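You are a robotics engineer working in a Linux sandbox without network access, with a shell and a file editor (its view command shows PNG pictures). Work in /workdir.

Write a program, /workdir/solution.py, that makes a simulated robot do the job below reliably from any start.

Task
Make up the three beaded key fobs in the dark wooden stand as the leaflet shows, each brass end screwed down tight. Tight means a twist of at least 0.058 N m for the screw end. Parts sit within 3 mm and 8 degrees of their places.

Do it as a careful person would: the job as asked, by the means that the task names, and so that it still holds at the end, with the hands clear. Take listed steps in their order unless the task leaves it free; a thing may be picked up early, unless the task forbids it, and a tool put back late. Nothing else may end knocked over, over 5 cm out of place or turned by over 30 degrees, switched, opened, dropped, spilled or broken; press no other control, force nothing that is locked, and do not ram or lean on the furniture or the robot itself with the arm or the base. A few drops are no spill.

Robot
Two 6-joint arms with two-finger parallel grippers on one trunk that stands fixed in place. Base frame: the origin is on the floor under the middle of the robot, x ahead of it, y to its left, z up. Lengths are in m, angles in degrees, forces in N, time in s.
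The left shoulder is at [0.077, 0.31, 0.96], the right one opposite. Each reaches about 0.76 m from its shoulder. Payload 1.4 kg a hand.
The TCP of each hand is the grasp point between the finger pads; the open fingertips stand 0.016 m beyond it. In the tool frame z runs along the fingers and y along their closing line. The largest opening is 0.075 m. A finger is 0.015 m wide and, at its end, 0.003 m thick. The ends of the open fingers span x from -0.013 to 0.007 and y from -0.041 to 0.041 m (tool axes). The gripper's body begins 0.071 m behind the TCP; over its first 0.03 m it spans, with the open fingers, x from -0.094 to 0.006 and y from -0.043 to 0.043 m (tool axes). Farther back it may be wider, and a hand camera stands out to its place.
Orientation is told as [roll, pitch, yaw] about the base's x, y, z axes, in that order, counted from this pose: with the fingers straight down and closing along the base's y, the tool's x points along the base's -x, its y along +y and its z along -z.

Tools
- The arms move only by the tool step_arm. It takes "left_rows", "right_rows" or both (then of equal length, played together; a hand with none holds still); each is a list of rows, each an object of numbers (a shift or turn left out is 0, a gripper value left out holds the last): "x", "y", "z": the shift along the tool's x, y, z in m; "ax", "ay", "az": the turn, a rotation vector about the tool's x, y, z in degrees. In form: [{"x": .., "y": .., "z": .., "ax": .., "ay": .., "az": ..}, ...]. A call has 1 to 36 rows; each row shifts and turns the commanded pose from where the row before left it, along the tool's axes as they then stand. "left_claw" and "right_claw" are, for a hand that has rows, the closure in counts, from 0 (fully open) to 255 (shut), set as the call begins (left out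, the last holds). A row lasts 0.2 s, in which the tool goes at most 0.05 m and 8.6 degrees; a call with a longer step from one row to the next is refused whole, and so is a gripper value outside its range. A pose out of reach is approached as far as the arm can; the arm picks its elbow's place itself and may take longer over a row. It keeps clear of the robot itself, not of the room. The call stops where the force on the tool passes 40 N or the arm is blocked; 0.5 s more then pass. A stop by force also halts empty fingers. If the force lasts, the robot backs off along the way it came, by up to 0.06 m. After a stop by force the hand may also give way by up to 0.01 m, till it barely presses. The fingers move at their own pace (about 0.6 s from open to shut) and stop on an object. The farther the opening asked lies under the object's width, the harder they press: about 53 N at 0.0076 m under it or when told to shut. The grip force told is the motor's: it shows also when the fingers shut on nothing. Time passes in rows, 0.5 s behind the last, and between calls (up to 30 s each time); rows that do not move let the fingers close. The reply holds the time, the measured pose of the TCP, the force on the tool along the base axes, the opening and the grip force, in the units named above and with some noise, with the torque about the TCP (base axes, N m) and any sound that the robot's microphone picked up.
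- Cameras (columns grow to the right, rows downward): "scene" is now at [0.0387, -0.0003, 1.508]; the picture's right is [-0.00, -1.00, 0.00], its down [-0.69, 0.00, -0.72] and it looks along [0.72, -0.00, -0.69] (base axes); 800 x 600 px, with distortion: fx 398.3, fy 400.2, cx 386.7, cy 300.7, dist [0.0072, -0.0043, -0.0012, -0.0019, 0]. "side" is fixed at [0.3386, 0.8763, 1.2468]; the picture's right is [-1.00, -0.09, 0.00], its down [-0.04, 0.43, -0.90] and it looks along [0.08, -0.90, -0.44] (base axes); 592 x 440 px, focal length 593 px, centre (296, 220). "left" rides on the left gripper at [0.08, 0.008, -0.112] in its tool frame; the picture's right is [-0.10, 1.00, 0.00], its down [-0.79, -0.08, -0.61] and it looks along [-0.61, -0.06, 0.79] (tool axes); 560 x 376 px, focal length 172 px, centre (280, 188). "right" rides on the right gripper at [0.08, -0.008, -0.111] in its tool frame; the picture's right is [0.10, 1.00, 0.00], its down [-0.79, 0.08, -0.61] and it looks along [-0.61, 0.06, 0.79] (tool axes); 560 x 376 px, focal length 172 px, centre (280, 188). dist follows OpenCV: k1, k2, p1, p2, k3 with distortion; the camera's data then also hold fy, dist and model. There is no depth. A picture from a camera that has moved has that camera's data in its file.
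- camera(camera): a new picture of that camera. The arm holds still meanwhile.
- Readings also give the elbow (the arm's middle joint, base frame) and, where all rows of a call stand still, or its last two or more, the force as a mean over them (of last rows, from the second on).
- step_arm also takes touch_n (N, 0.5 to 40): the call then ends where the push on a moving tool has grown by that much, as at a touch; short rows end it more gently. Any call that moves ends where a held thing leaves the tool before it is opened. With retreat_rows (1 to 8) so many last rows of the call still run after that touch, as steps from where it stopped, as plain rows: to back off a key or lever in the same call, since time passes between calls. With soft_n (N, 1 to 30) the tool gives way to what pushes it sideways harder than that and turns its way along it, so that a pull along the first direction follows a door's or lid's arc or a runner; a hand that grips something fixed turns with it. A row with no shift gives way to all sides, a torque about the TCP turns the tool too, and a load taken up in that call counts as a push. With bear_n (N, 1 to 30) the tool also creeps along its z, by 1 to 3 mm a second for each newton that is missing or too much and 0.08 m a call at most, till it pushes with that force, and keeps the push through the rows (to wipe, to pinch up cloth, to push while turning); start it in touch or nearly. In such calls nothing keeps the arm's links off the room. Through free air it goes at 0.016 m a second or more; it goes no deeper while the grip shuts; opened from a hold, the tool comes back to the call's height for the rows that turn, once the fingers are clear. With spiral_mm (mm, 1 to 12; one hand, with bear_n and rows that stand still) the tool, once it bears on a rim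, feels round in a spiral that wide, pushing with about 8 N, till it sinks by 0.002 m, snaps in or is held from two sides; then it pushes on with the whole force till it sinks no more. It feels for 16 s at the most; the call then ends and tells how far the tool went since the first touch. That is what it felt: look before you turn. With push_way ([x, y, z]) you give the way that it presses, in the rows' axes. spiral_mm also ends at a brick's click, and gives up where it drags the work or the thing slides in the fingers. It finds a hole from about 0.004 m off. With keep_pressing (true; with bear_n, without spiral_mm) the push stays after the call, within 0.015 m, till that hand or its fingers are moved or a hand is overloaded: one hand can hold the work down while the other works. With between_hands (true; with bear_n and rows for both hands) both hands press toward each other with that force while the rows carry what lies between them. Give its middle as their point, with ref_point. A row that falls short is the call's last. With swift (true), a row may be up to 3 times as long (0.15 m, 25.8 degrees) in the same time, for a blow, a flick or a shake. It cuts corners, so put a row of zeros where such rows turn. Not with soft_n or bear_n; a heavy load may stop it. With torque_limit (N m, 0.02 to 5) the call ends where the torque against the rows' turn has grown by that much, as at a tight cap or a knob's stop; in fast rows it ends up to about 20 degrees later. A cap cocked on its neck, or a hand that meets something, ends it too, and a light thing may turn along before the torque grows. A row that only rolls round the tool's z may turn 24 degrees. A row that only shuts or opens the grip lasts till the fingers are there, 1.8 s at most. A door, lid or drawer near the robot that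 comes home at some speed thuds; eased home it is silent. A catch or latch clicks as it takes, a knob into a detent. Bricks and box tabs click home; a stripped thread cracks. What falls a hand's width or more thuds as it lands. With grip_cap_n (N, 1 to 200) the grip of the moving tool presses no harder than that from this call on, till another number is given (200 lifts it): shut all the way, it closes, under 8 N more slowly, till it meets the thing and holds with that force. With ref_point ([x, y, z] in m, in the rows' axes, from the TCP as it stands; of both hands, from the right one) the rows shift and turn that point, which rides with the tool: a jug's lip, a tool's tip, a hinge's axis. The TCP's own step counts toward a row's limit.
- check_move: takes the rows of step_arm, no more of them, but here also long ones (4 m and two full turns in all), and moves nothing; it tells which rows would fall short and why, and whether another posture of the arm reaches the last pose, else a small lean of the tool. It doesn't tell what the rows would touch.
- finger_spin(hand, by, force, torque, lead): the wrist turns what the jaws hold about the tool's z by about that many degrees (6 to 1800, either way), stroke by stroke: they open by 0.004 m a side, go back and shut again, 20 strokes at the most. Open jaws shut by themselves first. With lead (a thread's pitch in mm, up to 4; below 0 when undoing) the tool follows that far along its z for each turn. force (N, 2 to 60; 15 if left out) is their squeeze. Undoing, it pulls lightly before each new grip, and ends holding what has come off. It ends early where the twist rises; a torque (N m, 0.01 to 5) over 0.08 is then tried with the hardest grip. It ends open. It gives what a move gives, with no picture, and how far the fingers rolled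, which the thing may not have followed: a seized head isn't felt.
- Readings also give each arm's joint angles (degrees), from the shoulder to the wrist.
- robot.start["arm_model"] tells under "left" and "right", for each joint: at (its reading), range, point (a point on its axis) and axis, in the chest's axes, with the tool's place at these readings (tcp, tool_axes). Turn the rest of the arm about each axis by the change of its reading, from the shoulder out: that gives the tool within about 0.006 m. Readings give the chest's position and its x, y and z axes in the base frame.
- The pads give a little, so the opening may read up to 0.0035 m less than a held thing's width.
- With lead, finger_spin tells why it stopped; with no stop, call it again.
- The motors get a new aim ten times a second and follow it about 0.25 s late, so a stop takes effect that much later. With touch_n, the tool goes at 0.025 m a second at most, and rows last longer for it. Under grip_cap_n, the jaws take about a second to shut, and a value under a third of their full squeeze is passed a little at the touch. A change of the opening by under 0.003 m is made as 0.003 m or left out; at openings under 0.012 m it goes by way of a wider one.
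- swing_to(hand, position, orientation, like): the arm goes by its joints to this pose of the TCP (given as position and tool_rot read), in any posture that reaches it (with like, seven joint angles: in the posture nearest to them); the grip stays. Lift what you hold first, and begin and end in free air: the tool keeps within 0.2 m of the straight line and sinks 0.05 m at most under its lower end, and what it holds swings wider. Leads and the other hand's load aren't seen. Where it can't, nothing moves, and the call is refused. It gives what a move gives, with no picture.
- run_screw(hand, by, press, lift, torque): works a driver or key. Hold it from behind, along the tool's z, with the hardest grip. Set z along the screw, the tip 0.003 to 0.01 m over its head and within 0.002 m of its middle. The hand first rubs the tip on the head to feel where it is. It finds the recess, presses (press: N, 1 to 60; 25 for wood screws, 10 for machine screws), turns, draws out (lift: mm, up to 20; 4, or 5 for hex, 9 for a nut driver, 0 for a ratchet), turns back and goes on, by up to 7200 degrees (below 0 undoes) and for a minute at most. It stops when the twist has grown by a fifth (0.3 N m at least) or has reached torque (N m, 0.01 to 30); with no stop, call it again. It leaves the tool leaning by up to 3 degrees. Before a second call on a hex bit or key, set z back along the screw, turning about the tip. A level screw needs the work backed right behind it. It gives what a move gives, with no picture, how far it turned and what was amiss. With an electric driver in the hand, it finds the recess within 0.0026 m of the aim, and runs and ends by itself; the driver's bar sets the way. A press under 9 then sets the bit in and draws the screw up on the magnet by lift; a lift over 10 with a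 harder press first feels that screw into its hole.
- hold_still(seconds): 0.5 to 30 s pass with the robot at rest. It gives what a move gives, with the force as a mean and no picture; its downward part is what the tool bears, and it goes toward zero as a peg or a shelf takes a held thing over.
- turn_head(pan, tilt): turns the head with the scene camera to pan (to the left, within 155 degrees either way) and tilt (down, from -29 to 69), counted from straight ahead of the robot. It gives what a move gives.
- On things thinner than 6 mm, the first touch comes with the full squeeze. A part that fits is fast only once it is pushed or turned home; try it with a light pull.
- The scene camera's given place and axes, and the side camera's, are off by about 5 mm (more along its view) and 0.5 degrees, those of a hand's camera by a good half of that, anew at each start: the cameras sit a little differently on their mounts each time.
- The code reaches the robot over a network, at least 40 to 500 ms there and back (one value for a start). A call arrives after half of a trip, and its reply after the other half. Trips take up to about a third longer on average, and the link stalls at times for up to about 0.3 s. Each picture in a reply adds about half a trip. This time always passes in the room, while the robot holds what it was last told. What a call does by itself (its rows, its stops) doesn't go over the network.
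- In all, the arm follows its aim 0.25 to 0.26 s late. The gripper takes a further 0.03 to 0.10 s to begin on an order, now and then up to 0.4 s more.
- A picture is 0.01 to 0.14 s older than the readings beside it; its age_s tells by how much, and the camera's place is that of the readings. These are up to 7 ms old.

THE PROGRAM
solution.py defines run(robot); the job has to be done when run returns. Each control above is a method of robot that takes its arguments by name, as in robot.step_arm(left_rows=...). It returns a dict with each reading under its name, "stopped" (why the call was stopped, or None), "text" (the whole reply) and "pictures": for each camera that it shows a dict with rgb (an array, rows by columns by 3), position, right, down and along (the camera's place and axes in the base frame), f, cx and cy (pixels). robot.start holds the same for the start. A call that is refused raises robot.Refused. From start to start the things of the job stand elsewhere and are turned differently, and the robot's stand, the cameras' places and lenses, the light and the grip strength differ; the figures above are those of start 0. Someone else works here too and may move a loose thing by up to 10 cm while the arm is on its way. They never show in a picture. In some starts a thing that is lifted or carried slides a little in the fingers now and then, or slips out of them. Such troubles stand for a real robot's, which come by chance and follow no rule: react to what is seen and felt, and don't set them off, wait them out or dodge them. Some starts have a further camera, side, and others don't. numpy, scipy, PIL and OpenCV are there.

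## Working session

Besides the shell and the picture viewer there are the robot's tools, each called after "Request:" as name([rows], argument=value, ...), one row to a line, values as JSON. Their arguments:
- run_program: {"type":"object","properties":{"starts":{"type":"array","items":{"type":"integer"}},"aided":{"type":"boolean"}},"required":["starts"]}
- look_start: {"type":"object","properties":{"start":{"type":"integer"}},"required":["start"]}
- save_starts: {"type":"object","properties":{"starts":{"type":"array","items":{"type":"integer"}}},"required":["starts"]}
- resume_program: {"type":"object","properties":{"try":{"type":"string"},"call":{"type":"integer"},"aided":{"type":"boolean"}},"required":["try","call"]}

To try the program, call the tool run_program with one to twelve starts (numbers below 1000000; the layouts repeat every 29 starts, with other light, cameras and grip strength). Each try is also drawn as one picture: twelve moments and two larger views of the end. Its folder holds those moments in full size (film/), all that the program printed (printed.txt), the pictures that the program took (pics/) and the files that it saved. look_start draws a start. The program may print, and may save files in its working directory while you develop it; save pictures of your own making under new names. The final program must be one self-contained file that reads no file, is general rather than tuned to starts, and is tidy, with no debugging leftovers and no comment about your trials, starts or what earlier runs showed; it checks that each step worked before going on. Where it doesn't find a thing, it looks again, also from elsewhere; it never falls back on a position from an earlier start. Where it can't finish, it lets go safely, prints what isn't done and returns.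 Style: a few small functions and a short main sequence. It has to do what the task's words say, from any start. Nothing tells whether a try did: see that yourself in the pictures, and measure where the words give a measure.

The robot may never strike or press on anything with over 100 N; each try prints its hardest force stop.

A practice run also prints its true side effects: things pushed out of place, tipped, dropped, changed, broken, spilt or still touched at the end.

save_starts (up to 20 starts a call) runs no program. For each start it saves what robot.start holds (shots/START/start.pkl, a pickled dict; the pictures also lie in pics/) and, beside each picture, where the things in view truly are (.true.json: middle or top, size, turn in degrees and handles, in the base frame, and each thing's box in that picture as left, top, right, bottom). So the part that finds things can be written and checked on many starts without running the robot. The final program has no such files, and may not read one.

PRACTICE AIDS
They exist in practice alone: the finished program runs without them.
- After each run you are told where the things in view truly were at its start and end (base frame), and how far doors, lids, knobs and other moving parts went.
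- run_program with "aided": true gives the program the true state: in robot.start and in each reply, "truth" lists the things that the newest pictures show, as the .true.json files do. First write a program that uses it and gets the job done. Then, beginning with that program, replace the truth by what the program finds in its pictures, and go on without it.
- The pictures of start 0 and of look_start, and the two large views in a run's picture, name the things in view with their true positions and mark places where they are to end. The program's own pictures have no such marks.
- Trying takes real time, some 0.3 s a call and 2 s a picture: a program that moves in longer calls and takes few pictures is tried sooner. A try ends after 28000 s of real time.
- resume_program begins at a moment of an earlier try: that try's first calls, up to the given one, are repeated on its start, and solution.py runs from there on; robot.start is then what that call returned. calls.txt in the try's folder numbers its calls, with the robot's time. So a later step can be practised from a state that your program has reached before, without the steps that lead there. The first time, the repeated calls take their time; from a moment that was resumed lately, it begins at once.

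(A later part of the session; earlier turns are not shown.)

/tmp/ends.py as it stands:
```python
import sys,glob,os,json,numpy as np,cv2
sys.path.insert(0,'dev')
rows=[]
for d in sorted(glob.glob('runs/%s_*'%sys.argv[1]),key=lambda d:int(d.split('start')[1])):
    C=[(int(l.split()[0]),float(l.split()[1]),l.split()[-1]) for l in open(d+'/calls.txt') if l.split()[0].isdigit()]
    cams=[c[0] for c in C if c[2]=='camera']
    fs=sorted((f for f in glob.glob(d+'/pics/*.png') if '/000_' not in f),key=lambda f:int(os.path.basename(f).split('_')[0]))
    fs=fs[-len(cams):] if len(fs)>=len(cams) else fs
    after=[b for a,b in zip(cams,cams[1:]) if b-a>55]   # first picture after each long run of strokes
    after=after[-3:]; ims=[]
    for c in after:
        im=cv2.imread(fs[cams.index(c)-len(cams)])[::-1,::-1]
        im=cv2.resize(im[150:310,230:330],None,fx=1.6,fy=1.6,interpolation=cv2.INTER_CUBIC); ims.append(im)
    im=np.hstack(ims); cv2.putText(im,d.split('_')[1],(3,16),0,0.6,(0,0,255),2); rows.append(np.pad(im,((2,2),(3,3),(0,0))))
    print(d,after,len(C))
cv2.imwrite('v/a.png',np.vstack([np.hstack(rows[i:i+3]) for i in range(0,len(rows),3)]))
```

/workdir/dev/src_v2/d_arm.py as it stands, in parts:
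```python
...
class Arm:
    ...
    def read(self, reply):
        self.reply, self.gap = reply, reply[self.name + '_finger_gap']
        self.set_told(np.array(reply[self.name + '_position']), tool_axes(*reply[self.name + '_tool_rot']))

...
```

```bash
cd /workdir && python3 - <<'EOF'
import cv2,numpy as np
d='runs/040_start136/pics/'
ims=[]
for k in (74,77,82,86,108,110,116,120):
    im=cv2.imread(d+'%03d_left.png'%k)[::-1,::-1]
    im=cv2.resize(im[110:330,215:345],None,fx=2.8,fy=2.8,interpolation=cv2.INTER_CUBIC); cv2.putText(im,str(k),(3,20),0,0.7,(0,0,255),2); ims.append(im)
cv2.imwrite('v/a.png',np.vstack([np.hstack(ims[:4]),np.hstack(ims[4:])]))
EOF
cat src/f_steps.py | sed -n 1,175p; sed -n 1,25p dev/x_drop.py
```

```text
# ---------------------------------------------------------------- taking and setting down

def side_step(bench, plan):
    """A shift to the easier side of a part, for a second line of sight to it."""
    def cost(shift):
        place = plan.source + shift
        return stretch_cost(plan.arm, place + 0.1 * EZ, plan.first) + 10 * max(place[0] - bench.stand[0], 0) + abs(place[1])

    return min((way * 0.06 * plan.first[:, 1] for way in (1, -1)), key=cost)


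def sight(bench, plan, shape):
    """Comes in over a part; returns its foot as the hand's camera finds it, and the pictures."""
    arm, foot, views = plan.arm, plan.source, []
    bench.tried.append(plan)
    aside = side_step(bench, plan) if shape is BAR else np.zeros(3)
    arm.travel(GRIP_POINT, foot + aside, plan.first, claw=OPEN)
    for offset, reach in ((aside + 0.08 * EZ, 0.015), (0.055 * EZ if shape is BAR else 0.04 * EZ, 0.006)):
        arm.bring(GRIP_POINT, foot + offset + plan.hold * EZ, plan.first, step=0.015)
        views.append(arm.look())
        before = foot
        if shape is BARREL or shape is DISC:
            foot, reach = spot_bead(views[-1], shape, foot, reach), 0.003
        foot = locate(views, shape.pieces, foot, reach)[0]
        report('sight', arm, views[-1], shape, foot, shows(views[-1], shape.pieces, foot), foot - plan.source)  # DEBUG
        check(shows(views[-1], shape.pieces, foot) > 0.38, f'no {shape.name} is where it was seen')
    check(np.linalg.norm(foot - before) < 0.005, f'two looks at the {shape.name} do not agree')
    return foot, views


def grasp(plan, shape, foot):
    """Closes the fingers on a standing part and notes where its foot is in the hand."""
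    arm, goal = plan.arm, foot + plan.hold * EZ
    check(arm.lower(GRIP_POINT, goal, plan.first), 'the fingers met something')
    arm.grip(60 if shape is BAR else 20)
    check(abs(arm.gap - shape.gap) < 0.002, f'the fingers did not close on the {shape.name}')
    arm.look()
    check(np.linalg.norm(arm.place_of(GRIP_POINT) - goal) < 0.0052, 'the hand was pushed aside as it closed')
    arm.held, arm.errand = arm.rot.T @ (foot - arm.p) * [1, 0, 1], (shape, foot, plan.first)
    note('held', arm.held * 1000, 'aside', (arm.rot.T @ (foot - arm.p))[1] * 1000, 'gap', arm.gap)  # DEBUG


def still_holds(arm):
    return arm.gap > arm.errand[0].gap / 2 and not arm.stopped_by('left the tool')


def check_held(arm):
    check(still_holds(arm), f'the {arm.errand[0].name} slipped out of the fingers')


def follow_held(arm):
    """Looks at the held part and follows it if it has slid; returns the picture."""
    shape, view, foot = arm.errand[0], arm.look(), arm.place_of(arm.held)
    seen, score = locate([view], BAR_HEAD if shape is BAR else shape.pieces, foot, 0.006, (arm.rot[:, 1], EZ))
    aside, rise = (seen - foot) @ arm.rot[:, 1], (seen - foot)[2]
    report('in hand', arm, view, shape, foot, score, np.array([0, aside, rise]))  # DEBUG
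    check_held(arm)
    if score > 0.55:
        arm.held = arm.held + 0.6 * aside * EY + arm.rot[2] * rise * (shape is not BAR and abs(rise) > 0.0014)
    return view


def come_over(arm, goal, rot):
    """Carries the held part to just over a goal, and returns two pictures taken on the way down."""
    arm.travel(arm.held, goal, rot)
    views = []
    for rise in (0.028, 0.012):
        arm.bring(arm.held, goal + rise * EZ, rot, step=0.012)
        views.append(follow_held(arm))
    return views


def put_down(arm, spot, rot):
    """Stands the held part on a level place, or a bar in a socket."""
    if arm.errand[0] is BAR:
        come_over(arm, np.r_[spot[:2], HOLDER_TOP], rot)
        push_into_slot(arm, np.r_[spot[:2], HOLDER_TOP], rot)
    else:
        come_over(arm, spot + 0.012 * EZ, rot)
        arm.lower(arm.held, spot, rot, push=0.007)
    arm.ease()
    arm.let_go()


def drag(arm, centre, way, stops):
    """Slides the bearing part along a line through a centre, twisting it to and fro, till it sinks."""
    level, rot, twists = arm.p[2], arm.rot, itertools.cycle(np.radians([3, 6, 3, -3, -6, -3]))
    for stop in stops:
        push = np.sign(stop) * way
        while (arm.place_of(arm.held) - centre) @ push < abs(stop) and arm.strain @ push < 0.022:
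            here = arm.place_of(arm.held)
            astray = (centre - here) * (EX + EY - way)
            steer = 0.4 * astray * (arm.strain * np.sign(astray) < 0.006) - 0.0002 * EZ * (arm.strain[2] > -BEARING_LAG)
            arm.bring(arm.held, here + 0.0014 * push + steer, turn(EZ * next(twists)) @ rot)
            trace(arm, arm.held, None)  # DEBUG
            if arm.p[2] < level - 0.0018:
                arm.move(arm.p - arm.strain * [0.8, 0.8, 0])
                return True
    return False


def look_back(arm, foot):
    """Draws the open hand up from a part and gives pictures of it, one by one, from several places."""
    heading, tilt = heading_of(arm.rot), tilt_of(arm.rot)
    for rise, swing in ((0.05, 0), (0.08, 0), (0.08, 20), (0.08, -20)):
        goal = np.r_[foot[:2], max(foot[2] + rise, arm.place_of(GRIP_POINT)[2] + 0.025 * (not swing))]
        rot = aim(heading + swing, tilt)
        if swing:
            arm.rise()
            goal[2] = max(goal[2], TRAVEL_Z)
        if stretch_cost(arm, goal, rot) < np.inf:
            arm.bring(GRIP_POINT, goal, rot, step=0.012)
        yield arm.look()


def stands(view, shape, foot, low, high):
    """Whether a part shows in its place, no lower and no higher than that."""
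    across = view.tool[1][:, 1]
    seen, score = locate([view], shape.pieces, foot, 0.006, (across, EZ))
    report('confirm', None, view, shape, foot, score, np.array([0, (seen - foot) @ across, (seen - foot)[2]]))  # DEBUG
    return score > 0.5 and abs((seen - foot) @ across) < 0.003 and low < (seen - foot)[2] < high


# ---------------------------------------------------------------- bars

def push_into_slot(arm, slot, rot):
    """Lowers the held bar well into a slot, dragging it across or along where it catches."""
    goal = slot - (TAB - 0.002) * EZ
    arm.lower(arm.held, goal - 0.0006 * EX, rot, run_up=TAB + 0.006, step=0.002, push=0.007)
    for _ in range(4):
        depth = slot[2] - arm.place_of(arm.held)[2]
        note('depth', depth * 1000)  # DEBUG
        check_held(arm)
        if depth > 0.009:
            return True
        way, reach = (EX, 0.005) if depth < 0.0025 else (EY, 0.004)
        if not drag(arm, slot, way, reach * np.array([0.7, -0.7, 1, -1])):
            return False
        arm.strain[2] = max(arm.strain[2], -0.003)
        arm.creep(arm.held, goal, aim(heading_of(arm.rot), tilt_of(rot)), step=0.002, push=0.008)
    return False


def draw_bar(bench, plan):
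    """Takes a bar out of the holder, and sets the grip right by the socket that it leaves."""
    arm, foot = plan.arm, sight(bench, plan, BAR)[0]
    grasp(plan, BAR, foot)
    p, rot = arm.p, arm.rot
    arm.move(arm.p + 0.036 * EZ, step=0.008)
    view = arm.look()
    socket, score = locate([view], slot_outline(bench.holder[1]), np.r_[foot[:2], HOLDER_TOP], 0.005)
    report('socket', arm, view, BAR, socket, score, socket - foot)  # DEBUG
    if score > 0.75:
        foot = np.r_[socket[:2], foot[2]]
        arm.held, arm.errand = rot.T @ (foot - p) * [1, 0, 1], (BAR, foot, plan.first)


def plan_any(bench, shape, feet, target, holds, yaw=None):
    """The easiest plan for one of several like parts."""
    check(feet, f'no {shape.name} is to be seen')
    plan = min((plan_carry(bench, arm, foot, target, hold, yaw) for arm in bench.arms for foot in feet for hold in holds),
               key=lambda plan: plan.cost + 60 * plan.hold + 20 * len(bench.tries_at(plan.source)))
    check(plan.cost < np.inf, f'no arm can bring the {shape.name} to its place')
    show(plan)  # DEBUG
    return plan


def set_bar(bench, fob):
    """Moves a bar from the holder into a slot of the stand."""
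    bench.survey()
    feet = [bench.on_holder(socket, TRAY_Z) for socket in bench.sockets]
    plan = plan_any(bench, BAR, feet, bench.slots[fob] - TAB * EZ, (0.05, 0.072), bench.holder[1])
    arm = plan.arm
    draw_bar(bench, plan)
    for _ in range(5):

def _run(robot):
    bench = Bench(robot); rng = np.random.default_rng(1)
    attempt(bench, 'finding the stand', Bench.settle_in)
    bench.survey()
    T = [t for t in LAST[0]['truth'] if 'barrel' in t['name'] or 'disc' in t['name']]
    jobs = [(min(bench.beads, key=lambda b: np.linalg.norm(b.foot[:2] - t['centre'][:2])).foot, DISC if 'disc' in t['name'] else BARREL, t['name']) for t in T]
    jobs += [(foot, END, 'end') for foot in bench.ends]
    for n, (foot, shape, name) in enumerate(jobs):
        plan = cheapest(plan_carry(bench, arm, foot, foot, shape.hold) for arm in bench.arms); arm = plan.arm
        for other in bench.arms:
            if other is not arm: other.park()
        try:
            foot = sight(bench, plan, shape)[0]; grasp(plan, shape, foot)
        except Trouble as t:
            note('RESULT', name, t); free_hand(arm); continue
        h = (0.04, 0.07, 0.12)[n % 3]
        arm.move(arm.p + h * EZ, step=0.012)
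        arm.move(arm.p + 0.02 * EZ + rng.normal(0, 0.015, 3) * [1, 1, 0], step=0.012, claw=AJAR); arm.held = None
        arm.rise(); v = arm.look()
        if shape is not END:
            t = min((t for t in v.truth if t['name'] == name), key=lambda t: np.linalg.norm(foot[:2] - t['centre'][:2]), default=None)
            note('RESULT', name, h, t and ((np.array(t['centre']) - foot + OFFSET) * 1000).round(), t and t['tilt'])
    bench.survey()
```

View /workdir/v/a.png

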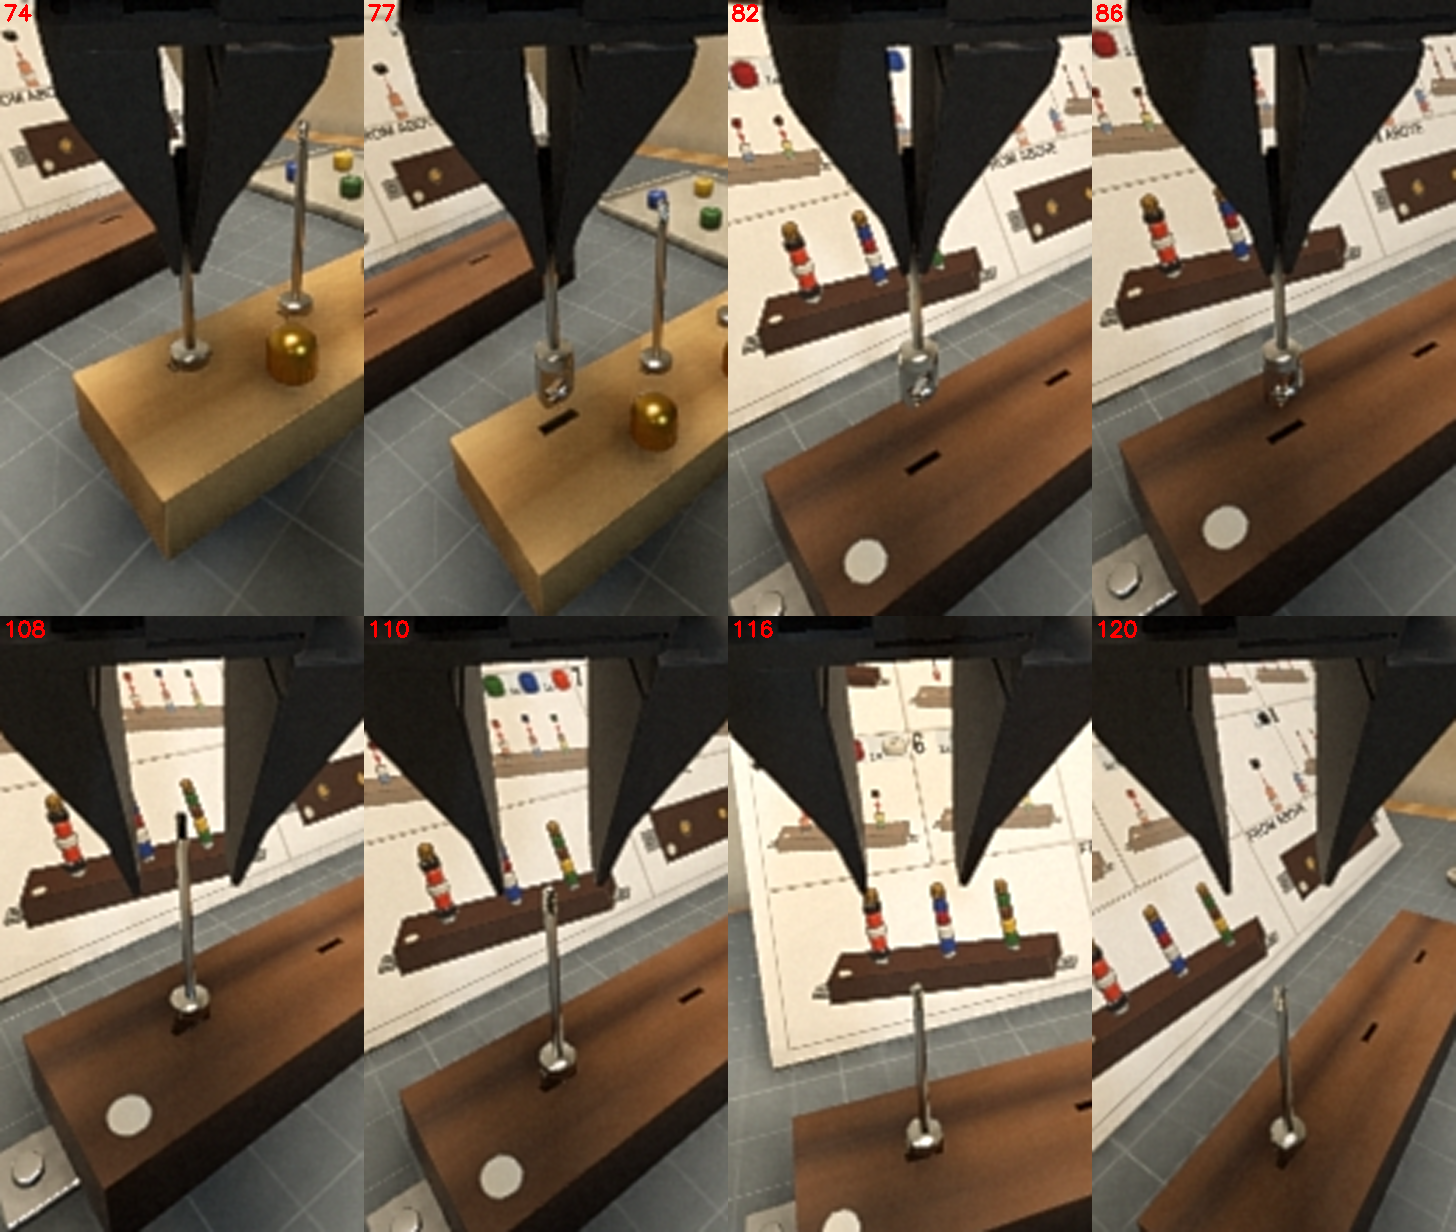

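```bash
cd /workdir && python3 - <<'EOF'
import glob,re,collections
H=collections.Counter(); odd=[]
for f in sorted(glob.glob('runs/*/notes.txt')):
    L=open(f).read().splitlines()
    for i,l in enumerate(L):
        if l.startswith('depth'):
            d=float(l.split()[1]); H[int(d//1)]+=1
            if 5<d<14.5:
                c=next((x for x in L[i+1:i+8] if 'confirm' in x or x.startswith('depth')),'')
                odd.append((f.split('/')[1],round(d,1),c[:110]))
print(sorted(H.items()))
for o in odd: print(o)
EOF
awk '{print}' runs/040_start135/calls.txt | awk 'NR>1130 && NR<1180' | tr '\n' ';'; ls runs/040_start135/pics/*.png | sort -t/ -k4 -n | tail -45 | xargs -n1 basename | tr '\n' ' '
```

```text
[(-4, 1), (-3, 2), (-2, 1), (-1, 24), (0, 83), (1, 26), (2, 5), (3, 16), (4, 73), (5, 37), (6, 3), (7, 2), (8, 2), (9, 1), (10, 8), (11, 69), (12, 41), (13, 4), (14, 1), (15, 70), (16, 65), (17, 48), (18, 19), (19, 5)]
('019_start2', 11.5, 'depth 5.0346 False')
('019_start2', 5.0, 'depth 1.102 False')
('019_start2', 12.3, '')
('020_start0', 11.7, '  confirm #100 bar score 0.76 [0.  0.3 0.5] truth bead [ 0.4 -0.5  0. ] tilt 0')
('020_start0', 5.2, 'depth 12.6817')
('020_start0', 12.7, '  confirm #170 bar score 0.73 [0.  0.3 1.6] truth bead [1.3 0.4 0. ] tilt 0')
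('020_start13', 11.3, '  confirm #97 bar score 0.71 [ 0.  -0.3  2.5] truth bead [ 0.3 -0.3  0. ] tilt 0')
('020_start13', 12.0, '  confirm #183 bar score 0.78 [0.  0.6 2.4] truth bead [ 0.6 -0.4  0. ] tilt 0')
('020_start13', 12.1, '  confirm #286 bar score 0.76 [0.  0.3 0.9] truth bead [ 0.4 -0.5  0. ] tilt 0')
('020_start2', 12.1, '  confirm #178 bar score 0.77 [ 0.  -0.1  1.9] truth bead [0.4 0.  0. ] tilt 0')
('020_start2', 12.3, '  confirm #298 bar score 0.76 [ 0.  -0.1  0.9] truth bead [0.3 0.1 0. ] tilt 0')
('020_start3', 5.3, 'depth 12.8091')
('020_start3', 12.8, '  confirm #129 bar score 0.79 [ 0.  -0.3  1. ] truth bead [ 0.7 -0.4  0. ] tilt 0')
('020_start3', 12.3, '  confirm #271 bar score 0.76 [ 0.  -0.3  1.6] truth bead [0.6 0.2 0. ] tilt 0')
('020_start5', 12.2, '  confirm #84 bar score 0.71 [ 0.  -0.8  3. ] truth bead [ 0.3 -0.2  0. ] tilt 0')
('020_start5', 5.2, 'depth 15.1708')
('020_start5', 11.9, '  confirm #192 bar score 0.76 [ 0.  -0.6  1.6] truth bead [-0.4 -0.2  0. ] tilt 0')
('020_start7', 11.4, '  confirm #129 bar score 0.73 [0.  0.3 2.7] truth bead [-0.1 -1.   0. ] tilt 0')
('021_start0', 12.0, '  confirm #209 bar score 0.73 [0.  0.6 2. ] truth bead [1.3 0.6 0. ] tilt 0')
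('021_start1', 12.1, '  confirm #116 bar score 0.76 [0.  0.3 0.9] truth bead [ 0.8 -0.3  0. ] tilt 0')
('021_start1', 11.7, '  confirm #228 bar score 0.74 [ 0.  -0.1  2.4] truth bead [ 0.8 -0.4  0. ] tilt 0')
('021_start13', 8.0, 'depth 10.729')
('021_start13', 10.7, '  confirm #213 bar score 0.67 [ 0.  -0.2  2.6] truth bead [0.4 0.1 0. ] tilt 0')
('021_start13', 11.8, '  confirm #310 bar score 0.75 [ 0.  -0.1  0.9] truth bead [0.5 0.7 0. ] tilt 0')
('021_start2', 11.7, '  confirm #81 bar score 0.75 [ 0.  -0.2  1.7] truth bead [0.  0.1 0. ] tilt 0')
('021_start5', 12.0, '  confirm #93 bar score 0.72 [0.  0.1 2.8] truth bead [ 0.2 -0.3  0. ] tilt 0')
('021_start5', 11.9, '  confirm #153 bar score 0.73 [0.  0.  2.3] truth bead [ 0.2 -0.3  0. ] tilt 0')
('022_start10', 11.8, '  confirm #96 bar score 0.75 [0.  0.4 3. ] truth bead [3.2 7.3 0. ] tilt 0')
('022_start11', 5.9, 'depth -0.2528')
('022_start11', 6.4, 'depth 5.3047')
('022_start11', 5.3, 'depth 12.3514')
('022_start11', 12.4, '  confirm #318 bar score 0.75 [ 0.  -0.   2.4] truth bead [13.6  2.6  0. ] tilt 0')
('022_start11', 12.1, '  confirm #430 bar score 0.76 [0.  0.3 2.4] truth bead [12.9  2.5  0. ] tilt 0')
('022_start3', 11.6, '  confirm #80 bar score 0.77 [0.  0.2 2.9] truth bead [8.1 0.3 0. ] tilt 0')
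('022_start6', 5.7, 'depth 12.7957')
('022_start6', 12.8, '  confirm #93 bar score 0.78 [0.  0.7 0.9] truth bead [ 4.8 -2.8  0. ] tilt 0')
('022_start6', 12.4, '  confirm #214 bar score 0.73 [0.  0.8 2.5] truth bead [0.7 0.5 0. ] tilt 0')
('022_start9', 11.6, '  confirm #154 bar score 0.75 [ 0.  -0.1  2.5] truth bead [-5.7 -0.7  0. ] tilt 0')
('023_start14', 11.6, '  confirm #120 bar score 0.77 [0.  0.3 0.6] truth bead [-4.8  8.8  0. ] tilt 0')
('023_start14', 11.1, '  confirm #262 bar score 0.77 [0.  0.4 2.5] truth bead [-4.6  9.2  0. ] tilt 0')
('023_start17', 5.8, 'depth 19.2404')
('023_start17', 12.0, '  confirm #183 bar score 0.71 [ 0.  -0.2  1.9] truth bead [ 8.1 -3.   0. ] tilt 0')
('023_start18', 13.1, '  confirm #263 bar score 0.71 [ 0.  -0.8  1.8] truth bead [-0.6 -1.1  0. ] tilt 0')
('023_start19', 11.6, '  confirm #104 bar score 0.74 [0.  0.  2.5] truth bead [-0.7  3.6  0. ] tilt 0')
('023_start19', 11.5, '  confirm #198 bar score 0.77 [ 0.  -0.4  3. ] truth bead [-0.8  3.9  0. ] tilt 0')
('023_start30', 8.9, 'depth 12.2649')
('023_start30', 12.3, '  confirm #147 bar score 0.74 [0.  0.9 1.3] truth bead [ -7.9 -17.8   0. ] tilt 0')
('023_start30', 12.0, '  confirm #263 bar score 0.74 [ 0.  -0.1  1.3] truth bead [ 0.7 -0.3  0. ] tilt 0')
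('023_start31', 11.6, '  confirm #198 bar score 0.75 [ 0.  -0.   1.8] truth bead [-16.9  -0.1   0. ] tilt 0')
('023_start35', 11.2, '  confirm #108 bar score 0.73 [ 0.  -0.1  2.9] truth bead [1.2 6.5 0. ] tilt 0')
('023_start39', 11.8, '  confirm #188 bar score 0.70 [ 0.  -0.3  2.9] truth bead [-6.7 -1.6  0. ] tilt 0')
('024_start29', 5.1, 'depth 0.7487')
('024_start29', 5.4, 'depth 11.3495')
('024_start29', 11.3, '  confirm #363 bar score 0.81 [0.  0.7 0.3] truth bead [11.2  2.7  0. ] tilt 0')
('024_start32', 11.8, '  confirm #91 bar score 0.75 [0.  0.2 2.6] truth bead [-1.9  1.   0. ] tilt 0')
('024_start33', 11.5, '  confirm #114 bar score 0.69 [0.  0.6 2.4] truth bead [ 0.9 -0.1  0. ] tilt 0')
('024_start34', 11.7, '  confirm #147 bar score 0.77 [0.  0.3 1.5] truth bead [ 3.  -1.9  0. ] tilt 0')
('024_start34', 11.8, '  confirm #196 bar score 0.68 [0.  0.5 4.4] truth bead [-0.5 -0.8 -7. ] tilt 0')
('024_start40', 11.2, '  confirm #143 bar score 0.74 [0.  0.3 2.8] truth bead [-2.8  7.6  0. ] tilt 0')
('024_start40', 11.0, '  confirm #249 bar score 0.80 [ 0.  -0.3  1.2] truth bead [-3.   8.3  0. ] tilt 0')
('024_start41', 8.5, 'depth 16.3402')
('024_start41', 5.9, 'depth 17.5665')
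('024_start43', 11.5, '  confirm #116 bar score 0.78 [ 0.  -0.6  0.8] truth bead [ 2.1 -4.1  0. ] tilt 0')
('024_start43', 11.7, '  confirm #258 bar score 0.76 [0.  0.1 2.8] truth bead [1.  0.1 0. ] tilt 0')
('024_start44', 11.2, '  confirm #102 bar score 0.74 [0.  0.6 3.5] truth bead [ 2.3 -6.6  0. ] tilt 0')
('024_start60', 11.9, '  confirm #200 bar score 0.74 [0. 0. 1.] truth bead [ 8.3 -8.1  0. ] tilt 0')
('025_start11', 5.1, '')
('025_start11', 12.7, '  confirm #191 bar score 0.75 [0.  0.1 2.3] truth bead [13.4  3.7  0. ] tilt 0')
('025_start11', 5.9, '')
('025_start29', 5.2, '')
('025_start29', 12.0, '  confirm #129 bar score 0.82 [0.  0.3 0.7] truth bead [11.   3.9  0. ] tilt 0')
('025_start29', 6.1, '')
('025_start40', 10.7, '  confirm #111 bar score 0.72 [ 0.  -0.8  1.2] truth bead [0.5 1.1 0. ] tilt 0')
('025_start40', 10.8, '  confirm #155 bar score 0.76 [0.  0.3 2.4] truth bead [0.8 0.4 0. ] tilt 0')
('025_start40', 11.5, '  confirm #215 bar score 0.77 [0.  0.4 0.6] truth bead [0.7 0.4 0. ] tilt 0')
('026_start18', 11.2, 'depth 0.7979')
('026_start18', 12.2, 'depth 0.3777')
('026_start18', 13.3, '')
('026_start18', 10.7, '  confirm #555 bar score 0.75 [ 0.  -0.9  1. ] truth bead [-0.  -1.8  0. ] tilt 0')
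('026_start18', 12.4, 'depth 0.5738')
('026_start18', 11.2, 'depth 5.4308')
('026_start18', 5.4, 'depth 11.0927')
('026_start18', 11.1, '')
('026_start29', 5.5, 'depth 12.253')
('026_start29', 12.3, 'depth 0.3329')
('026_start29', 11.6, 'depth 0.7928')
('026_start29', 11.6, 'depth 0.6117')
('026_start29', 10.0, '')
('026_start29', 11.9, '  confirm #527 bar score 0.80 [0.  0.1 1.4] truth bead [10.8  3.3  0. ] tilt 0')
('026_start29', 12.9, 'depth 0.9316')
('026_start29', 11.9, 'depth 0.8797')
('026_start29', 11.1, '')
('027_start11', 12.1, '  confirm #98 bar score 0.77 [ 0.  -0.2  2.6] truth bead [14.2  3.9  0. ] tilt 0')
('027_start11', 7.8, 'depth 14.3414')
('027_start11', 14.3, 'depth 1.8534')
('027_start11', 12.0, 'depth 1.4876')
('027_start11', 5.6, 'depth 12.7041')
('027_start11', 12.7, 'depth 11.3703')
('027_start11', 11.4, '')
('027_start11', 6.0, 'depth 15.0245')
('027_start11', 11.3, 'depth 11.5018')
('027_start11', 11.5, 'depth 0.4399')
('027_start11', 12.4, 'depth -2.4886')
('027_start11', 5.5, 'depth 18.0746')
('027_start11', 5.0, 'depth 11.8502')
('027_start11', 11.9, '')
('027_start29', 5.4, 'depth 18.6935')
('027_start29', 5.2, 'depth 19.0664')
('027_start29', 5.1, 'depth 17.8763')
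('027_start29', 5.3, 'depth 16.2273')
('027_start29', 5.2, 'depth 12.0346')
('027_start29', 12.0, 'depth 12.2952')
('027_start29', 12.3, 'depth 1.3336')
('027_start29', 5.2, 'depth 12.0243')
('027_start29', 12.0, 'depth 4.8118')
('030_start58', 5.0, 'depth 18.5552')
('030_start58', 13.0, '  confirm #222 bar score 0.82 [ 0.  -0.2  0.8] truth bead [  7.2 -13.4   0. ] tilt 0')
('030_start59', 5.5, 'depth 12.4636')
('030_start59', 12.5, '  confirm #119 bar score 0.71 [0.  0.1 2.4] truth bead [ 1.2 -5.3  0. ] tilt 0')
('030_start59', 11.5, '  confirm #188 bar score 0.74 [0.  0.6 2.8] truth bead [ 1.4 -5.6  0. ] tilt 0')
('030_start59', 12.0, '  confirm #263 bar score 0.70 [ 0.  -0.3  2.9] truth bead [0.3 0.2 0. ] tilt 0')
('030_start61', 11.4, '  confirm #229 bar score 0.77 [0.  0.3 2.2] truth bead [ 0.2 -5.5  0. ] tilt 0')
('030_start62', 12.1, '  confirm #193 bar score 0.65 [0.  0.9 3. ] truth bead [ 0.4 -0.5 -7. ] tilt 0')
('030_start64', 11.4, '  confirm #197 bar score 0.78 [0.  0.4 1. ] truth bead [ 2.9 -1.3  0. ] tilt 0')
('030_start68', 11.9, '  confirm #111 bar score 0.72 [0.  0.1 2.4] truth bead [ 8.1 -7.3  0. ] tilt 0')
('030_start68', 11.3, '  confirm #163 bar score 0.74 [ 0.  -0.2  2.8] truth bead [ 8.3 -6.6  0. ] tilt 0')
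('030_start71', 11.4, '  confirm #98 bar score 0.77 [0.  0.7 0.8] truth bead [ 0.2 -0.6  0. ] tilt 0')
('030_start71', 6.0, 'depth 16.2154')
('030_start71', 5.3, 'depth 18.5251')
('030_start73', 13.2, '  confirm #207 bar score 0.72 [ 0.  -0.2  1.2] truth bead [ 1.1 -4.2  0. ] tilt 0')
('034_start63', 10.8, '  confirm #166 bar score 0.77 [ 0.  -0.2  1.1] truth bead [-14.   2.   0.] tilt 0')
('034_start65', 10.6, '  confirm #98 bar score 0.73 [0.  0.2 1. ] truth bead [-16.8   2.2   0. ] tilt 0')
('034_start69', 5.3, 'depth 12.2075')
('034_start69', 12.2, '  confirm #106 bar score 0.81 [ 0.  -0.   0.8] truth bead [-14.7  -3.3   0. ] tilt 0')
('034_start72', 12.5, '  confirm #111 bar score 0.80 [ 0.  -0.4  0.9] truth bead [  5.3 -12.2   0. ] tilt 0')
('034_start72', 12.1, '  confirm #160 bar score 0.78 [0.  0.  0.9] truth bead [  5.  -12.3   0. ] tilt 0')
('034_start72', 5.3, 'depth 12.1702')
('034_start72', 12.2, '  confirm #228 bar score 0.71 [0.  0.1 2.5] truth bead [1.  0.5 0. ] tilt 0')
('034_start75', 11.8, '  confirm #118 bar score 0.74 [ 0.  -0.3  2.5] truth bead [-3.1 -5.1  0. ] tilt 0')
('034_start77', 11.9, '  confirm #97 bar score 0.80 [0.  0.5 0.7] truth bead [-3.8 -2.6  0. ] tilt 0')
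('034_start77', 10.9, '  confirm #141 bar score 0.76 [0.  0.5 0.9] truth bead [-3.9 -2.3  0. ] tilt 0')
('034_start77', 11.5, '  confirm #186 bar score 0.76 [0.  0.2 1.3] truth bead [-3.9 -2.4  0. ] tilt 0')
('034_start89', 12.5, '  confirm #94 bar score 0.78 [ 0.  -0.3  0.7] truth bead [ 4.9 11.2  0. ] tilt 0')
('036_start1', 5.1, 'depth 15.9972')
('036_start2', 11.2, '  confirm #305 bar score 0.77 [ 0.  -0.4  2.1] truth bead [0.6 0.2 0. ] tilt 0')
('036_start2', 11.4, '  confirm #358 bar score 0.78 [ 0.  -0.3  0.9] truth bead [0.5 0.1 0. ] tilt 0')
('036_start3', 11.6, '  confirm #253 bar score 0.80 [ 0.  -0.3  2.6] truth bead [ 0.6 -0.2  0. ] tilt 0')
('036_start4', 5.4, 'depth 17.996')
('036_start4', 12.5, '  confirm #386 bar score 0.75 [0.  1.  2.4] truth bead [ 0.4 -0.9  0. ] tilt 0')
('036_start5', 12.2, '  confirm #267 bar score 0.70 [0.  0.3 2.4] truth bead [ 0.2 -0.3  0. ] tilt 0')
('036_start6', 5.5, 'depth 16.4113')
('037_start1', 11.8, '  confirm #394 bar score 0.75 [ 0.  -0.1  0.9] truth bead [ 0.9 -0.   0. ] tilt 0')
('037_start2', 13.0, '  confirm #339 bar score 0.77 [ 0.  -0.4  2.9] truth bead [0.4 0.1 0. ] tilt 0')
('037_start2', 11.7, '  confirm #387 bar score 0.77 [ 0.  -0.3  0.7] truth bead [0.5 0.  0. ] tilt 0')
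('037_start3', 11.5, '  confirm #383 bar score 0.74 [0.  0.7 2.8] truth bead [0.4 0.2 0. ] tilt 0')
('037_start4', 12.3, '  confirm #250 bar score 0.74 [0.  0.1 1.3] truth bead [ 0.  -0.1  0. ] tilt 0')
('037_start4', 5.9, 'depth 18.4314')
('037_start6', 5.4, 'depth 17.852')
('038_start1', 11.9, '  confirm #265 bar score 0.77 [0.  0.6 0.9] truth bead [0.8 0.2 0. ] tilt 0')
('038_start1', 11.3, '  confirm #329 bar score 0.77 [0.  0.3 0.9] truth bead [0.8 0.  0. ] tilt 0')
('038_start3', 11.4, '  confirm #260 bar score 0.79 [ 0.  -0.1  1.1] truth bead [0.4 0.  0. ] tilt 0')
('038_start3', 11.5, '  confirm #378 bar score 0.76 [0.  0.1 2.5] truth bead [0.5 0.3 0. ] tilt 0')
('038_start4', 12.0, '  confirm #288 bar score 0.75 [0.  0.1 1.3] truth bead [0.3 0.3 0. ] tilt 0')
('038_start4', 12.1, '  confirm #336 bar score 0.76 [ 0.  -0.2  1.2] truth bead [0.2 0.3 0. ] tilt 0')
('038_start5', 5.1, 'depth 18.0274')
('038_start6', 12.4, '  confirm #237 bar score 0.81 [ 0.  -0.2  1. ] truth bead [ 0.2 -0.4  0. ] tilt 0')
('038_start7', 11.4, '  confirm #319 bar score 0.72 [0.  0.7 2.7] truth bead [0.5 0.3 0. ] tilt 0')
('038_start7', 11.7, '  confirm #369 bar score 0.75 [ 0.  -0.7  3.1] truth bead [0.4 0.2 0. ] tilt 0')
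1131 2015.6 s step_arm;1132 2018.2 s step_arm;1133 2019.3 s step_arm;1134 2020.4 s step_arm;1135 2021.6 s step_arm;1136 2022.8 s step_arm;1137 2023.9 s step_arm;1138 2024.2 s camera;1139 2024.8 s camera;1140 2026.2 s step_arm;1141 2026.7 s camera;1142 2027.3 s camera;1143 2028.7 s step_arm;1144 2029.9 s step_arm;1145 2031.0 s step_arm;1146 2032.8 s step_arm;1147 2034.6 s step_arm;1148 2039.9 s step_arm;1149 2043.8 s step_arm;1150 2046.1 s step_arm;1151 2046.6 s camera;1152 2050.6 s step_arm;1153 2051.0 s camera;1154 2051.6 s camera;1155 2053.7 s step_arm;1156 2055.2 s step_arm;1157 2062.0 s step_arm;1158 2066.1 s step_arm;1159 2067.2 s step_arm;1160 2073.9 s step_arm;1161 2077.8 s step_arm;1162 2084.7 s step_arm;1163 2088.9 s step_arm;1164 2090.0 s step_arm;1165 2096.8 s step_arm;1166 2101.1 s step_arm;1167 2102.1 s step_arm;1168 2109.2 s step_arm;1169 2113.4 s step_arm;1170 2119.7 s step_arm;1171 2123.7 s step_arm;1172 2130.9 s step_arm;1173 2135.0 s step_arm;1174 2141.8 s step_arm;1175 2146.6 s step_arm;1176 2152.9 s step_arm;1177 2157.2 s step_arm;1178 2158.2 s step_arm;1179 2165.1 s step_arm;993_right.png 995_right.png 999_right.png 1000_right.png 1002_right.png 1003_right.png 1014_right.png 1020_right.png 1021_right.png 1023_right.png 1024_right.png 1123_right.png 1124_right.png 1127_scene.png 1130_right.png 1131_right.png 1133_right.png 1134_right.png 1141_right.png 1142_right.png 1149_scene.png 1152_left.png 1154_left.png 1162_left.png 1163_left.png 1164_left.png 1165_left.png 1169_left.png 1170_left.png 1172_left.png 1173_left.png 1174_left.png 1175_left.png 1179_left.png 1180_left.png 1182_left.png 1200_left.png 1201_left.png 1203_left.png 1204_left.png 1213_right.png 1215_right.png 1216_right.png 1298_right.png 1299_right.png 
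```

```bash
cd /workdir && python3 - <<'EOF'
import cv2,numpy as np
d='runs/040_start135/pics/'
ims=[]
for n in ('1134_right','1142_right','1154_left'):
    im=cv2.imread(d+n+'.png')[::-1,::-1]
    im=cv2.resize(im[130:330,180:380],None,fx=2.4,fy=2.4,interpolation=cv2.INTER_CUBIC); cv2.putText(im,n,(3,20),0,0.7,(0,0,255),2); ims.append(im)
sc=[]
for n in ('1127_scene','1149_scene'):
    im=cv2.imread(d+n+'.png')
    im=cv2.resize(im[220:360,290:530],None,fx=3,fy=3,interpolation=cv2.INTER_CUBIC); cv2.putText(im,n,(3,20),0,0.7,(0,0,255),2); sc.append(im)
cv2.imwrite('v/b.png',np.vstack([np.hstack(ims),np.hstack(sc)]))
EOF
sed -n 1066,1100p runs/040_start135/calls.txt | tr '\n' ';'
sed -e "s/key=lambda d:int(d.split('start')\[1\])):/key=lambda d:int(d.split('start')[1])):\n    if d.endswith('136'): continue/" -e "s/^cv2.imwrite/while len(rows)%3: rows.append(rows[0]*0)\ncv2.imwrite/" /tmp/ends.py > /tmp/ends2.py && python3 /tmp/ends2.py 040
```

```text
1066 1927.3 s step_arm;1067 1928.7 s step_arm;1068 1929.1 s camera;1069 1929.6 s camera;1070 1931.4 s step_arm;1071 1931.9 s camera;1072 1932.5 s camera;1073 1934.5 s step_arm;1074 1935.7 s step_arm;1075 1936.9 s step_arm;1076 1938.0 s step_arm;1077 1939.0 s step_arm;1078 1942.9 s step_arm;1079 1943.3 s camera;1080 1943.9 s camera;1081 1946.7 s step_arm;1082 1948.4 s step_arm;1083 1950.4 s step_arm;1084 1954.5 s step_arm;1085 1956.0 s step_arm;1086 1957.4 s turn_head;1087 1957.8 s camera;1088 1962.0 s step_arm;1089 1963.3 s step_arm;1090 1963.7 s camera;1091 1965.5 s step_arm;1092 1965.9 s camera;1093 1968.0 s step_arm;1094 1969.0 s step_arm;1095 1970.1 s step_arm;1096 1971.2 s step_arm;1097 1972.3 s step_arm;1098 1973.4 s step_arm;1099 1977.2 s step_arm;1100 1977.6 s camera;runs/040_start128 [885, 1025, 1165] 1169
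runs/040_start129 [1015, 1192, 1344] 1348
runs/040_start130 [1077, 1253, 1403] 1407
runs/040_start131 [894, 1052, 1198] 1201
runs/040_start132 [937, 1079, 1213] 1216
runs/040_start133 [898, 1066, 1227] 1231
runs/040_start134 [879, 1037, 1185] 1188
runs/040_start135 [912, 1061, 1233] 1237
runs/040_start137 [899, 1063, 1208] 1212
runs/040_start138 [886, 1045, 1186] 1189
runs/040_start139 [1037, 1180, 1315] 1318
```

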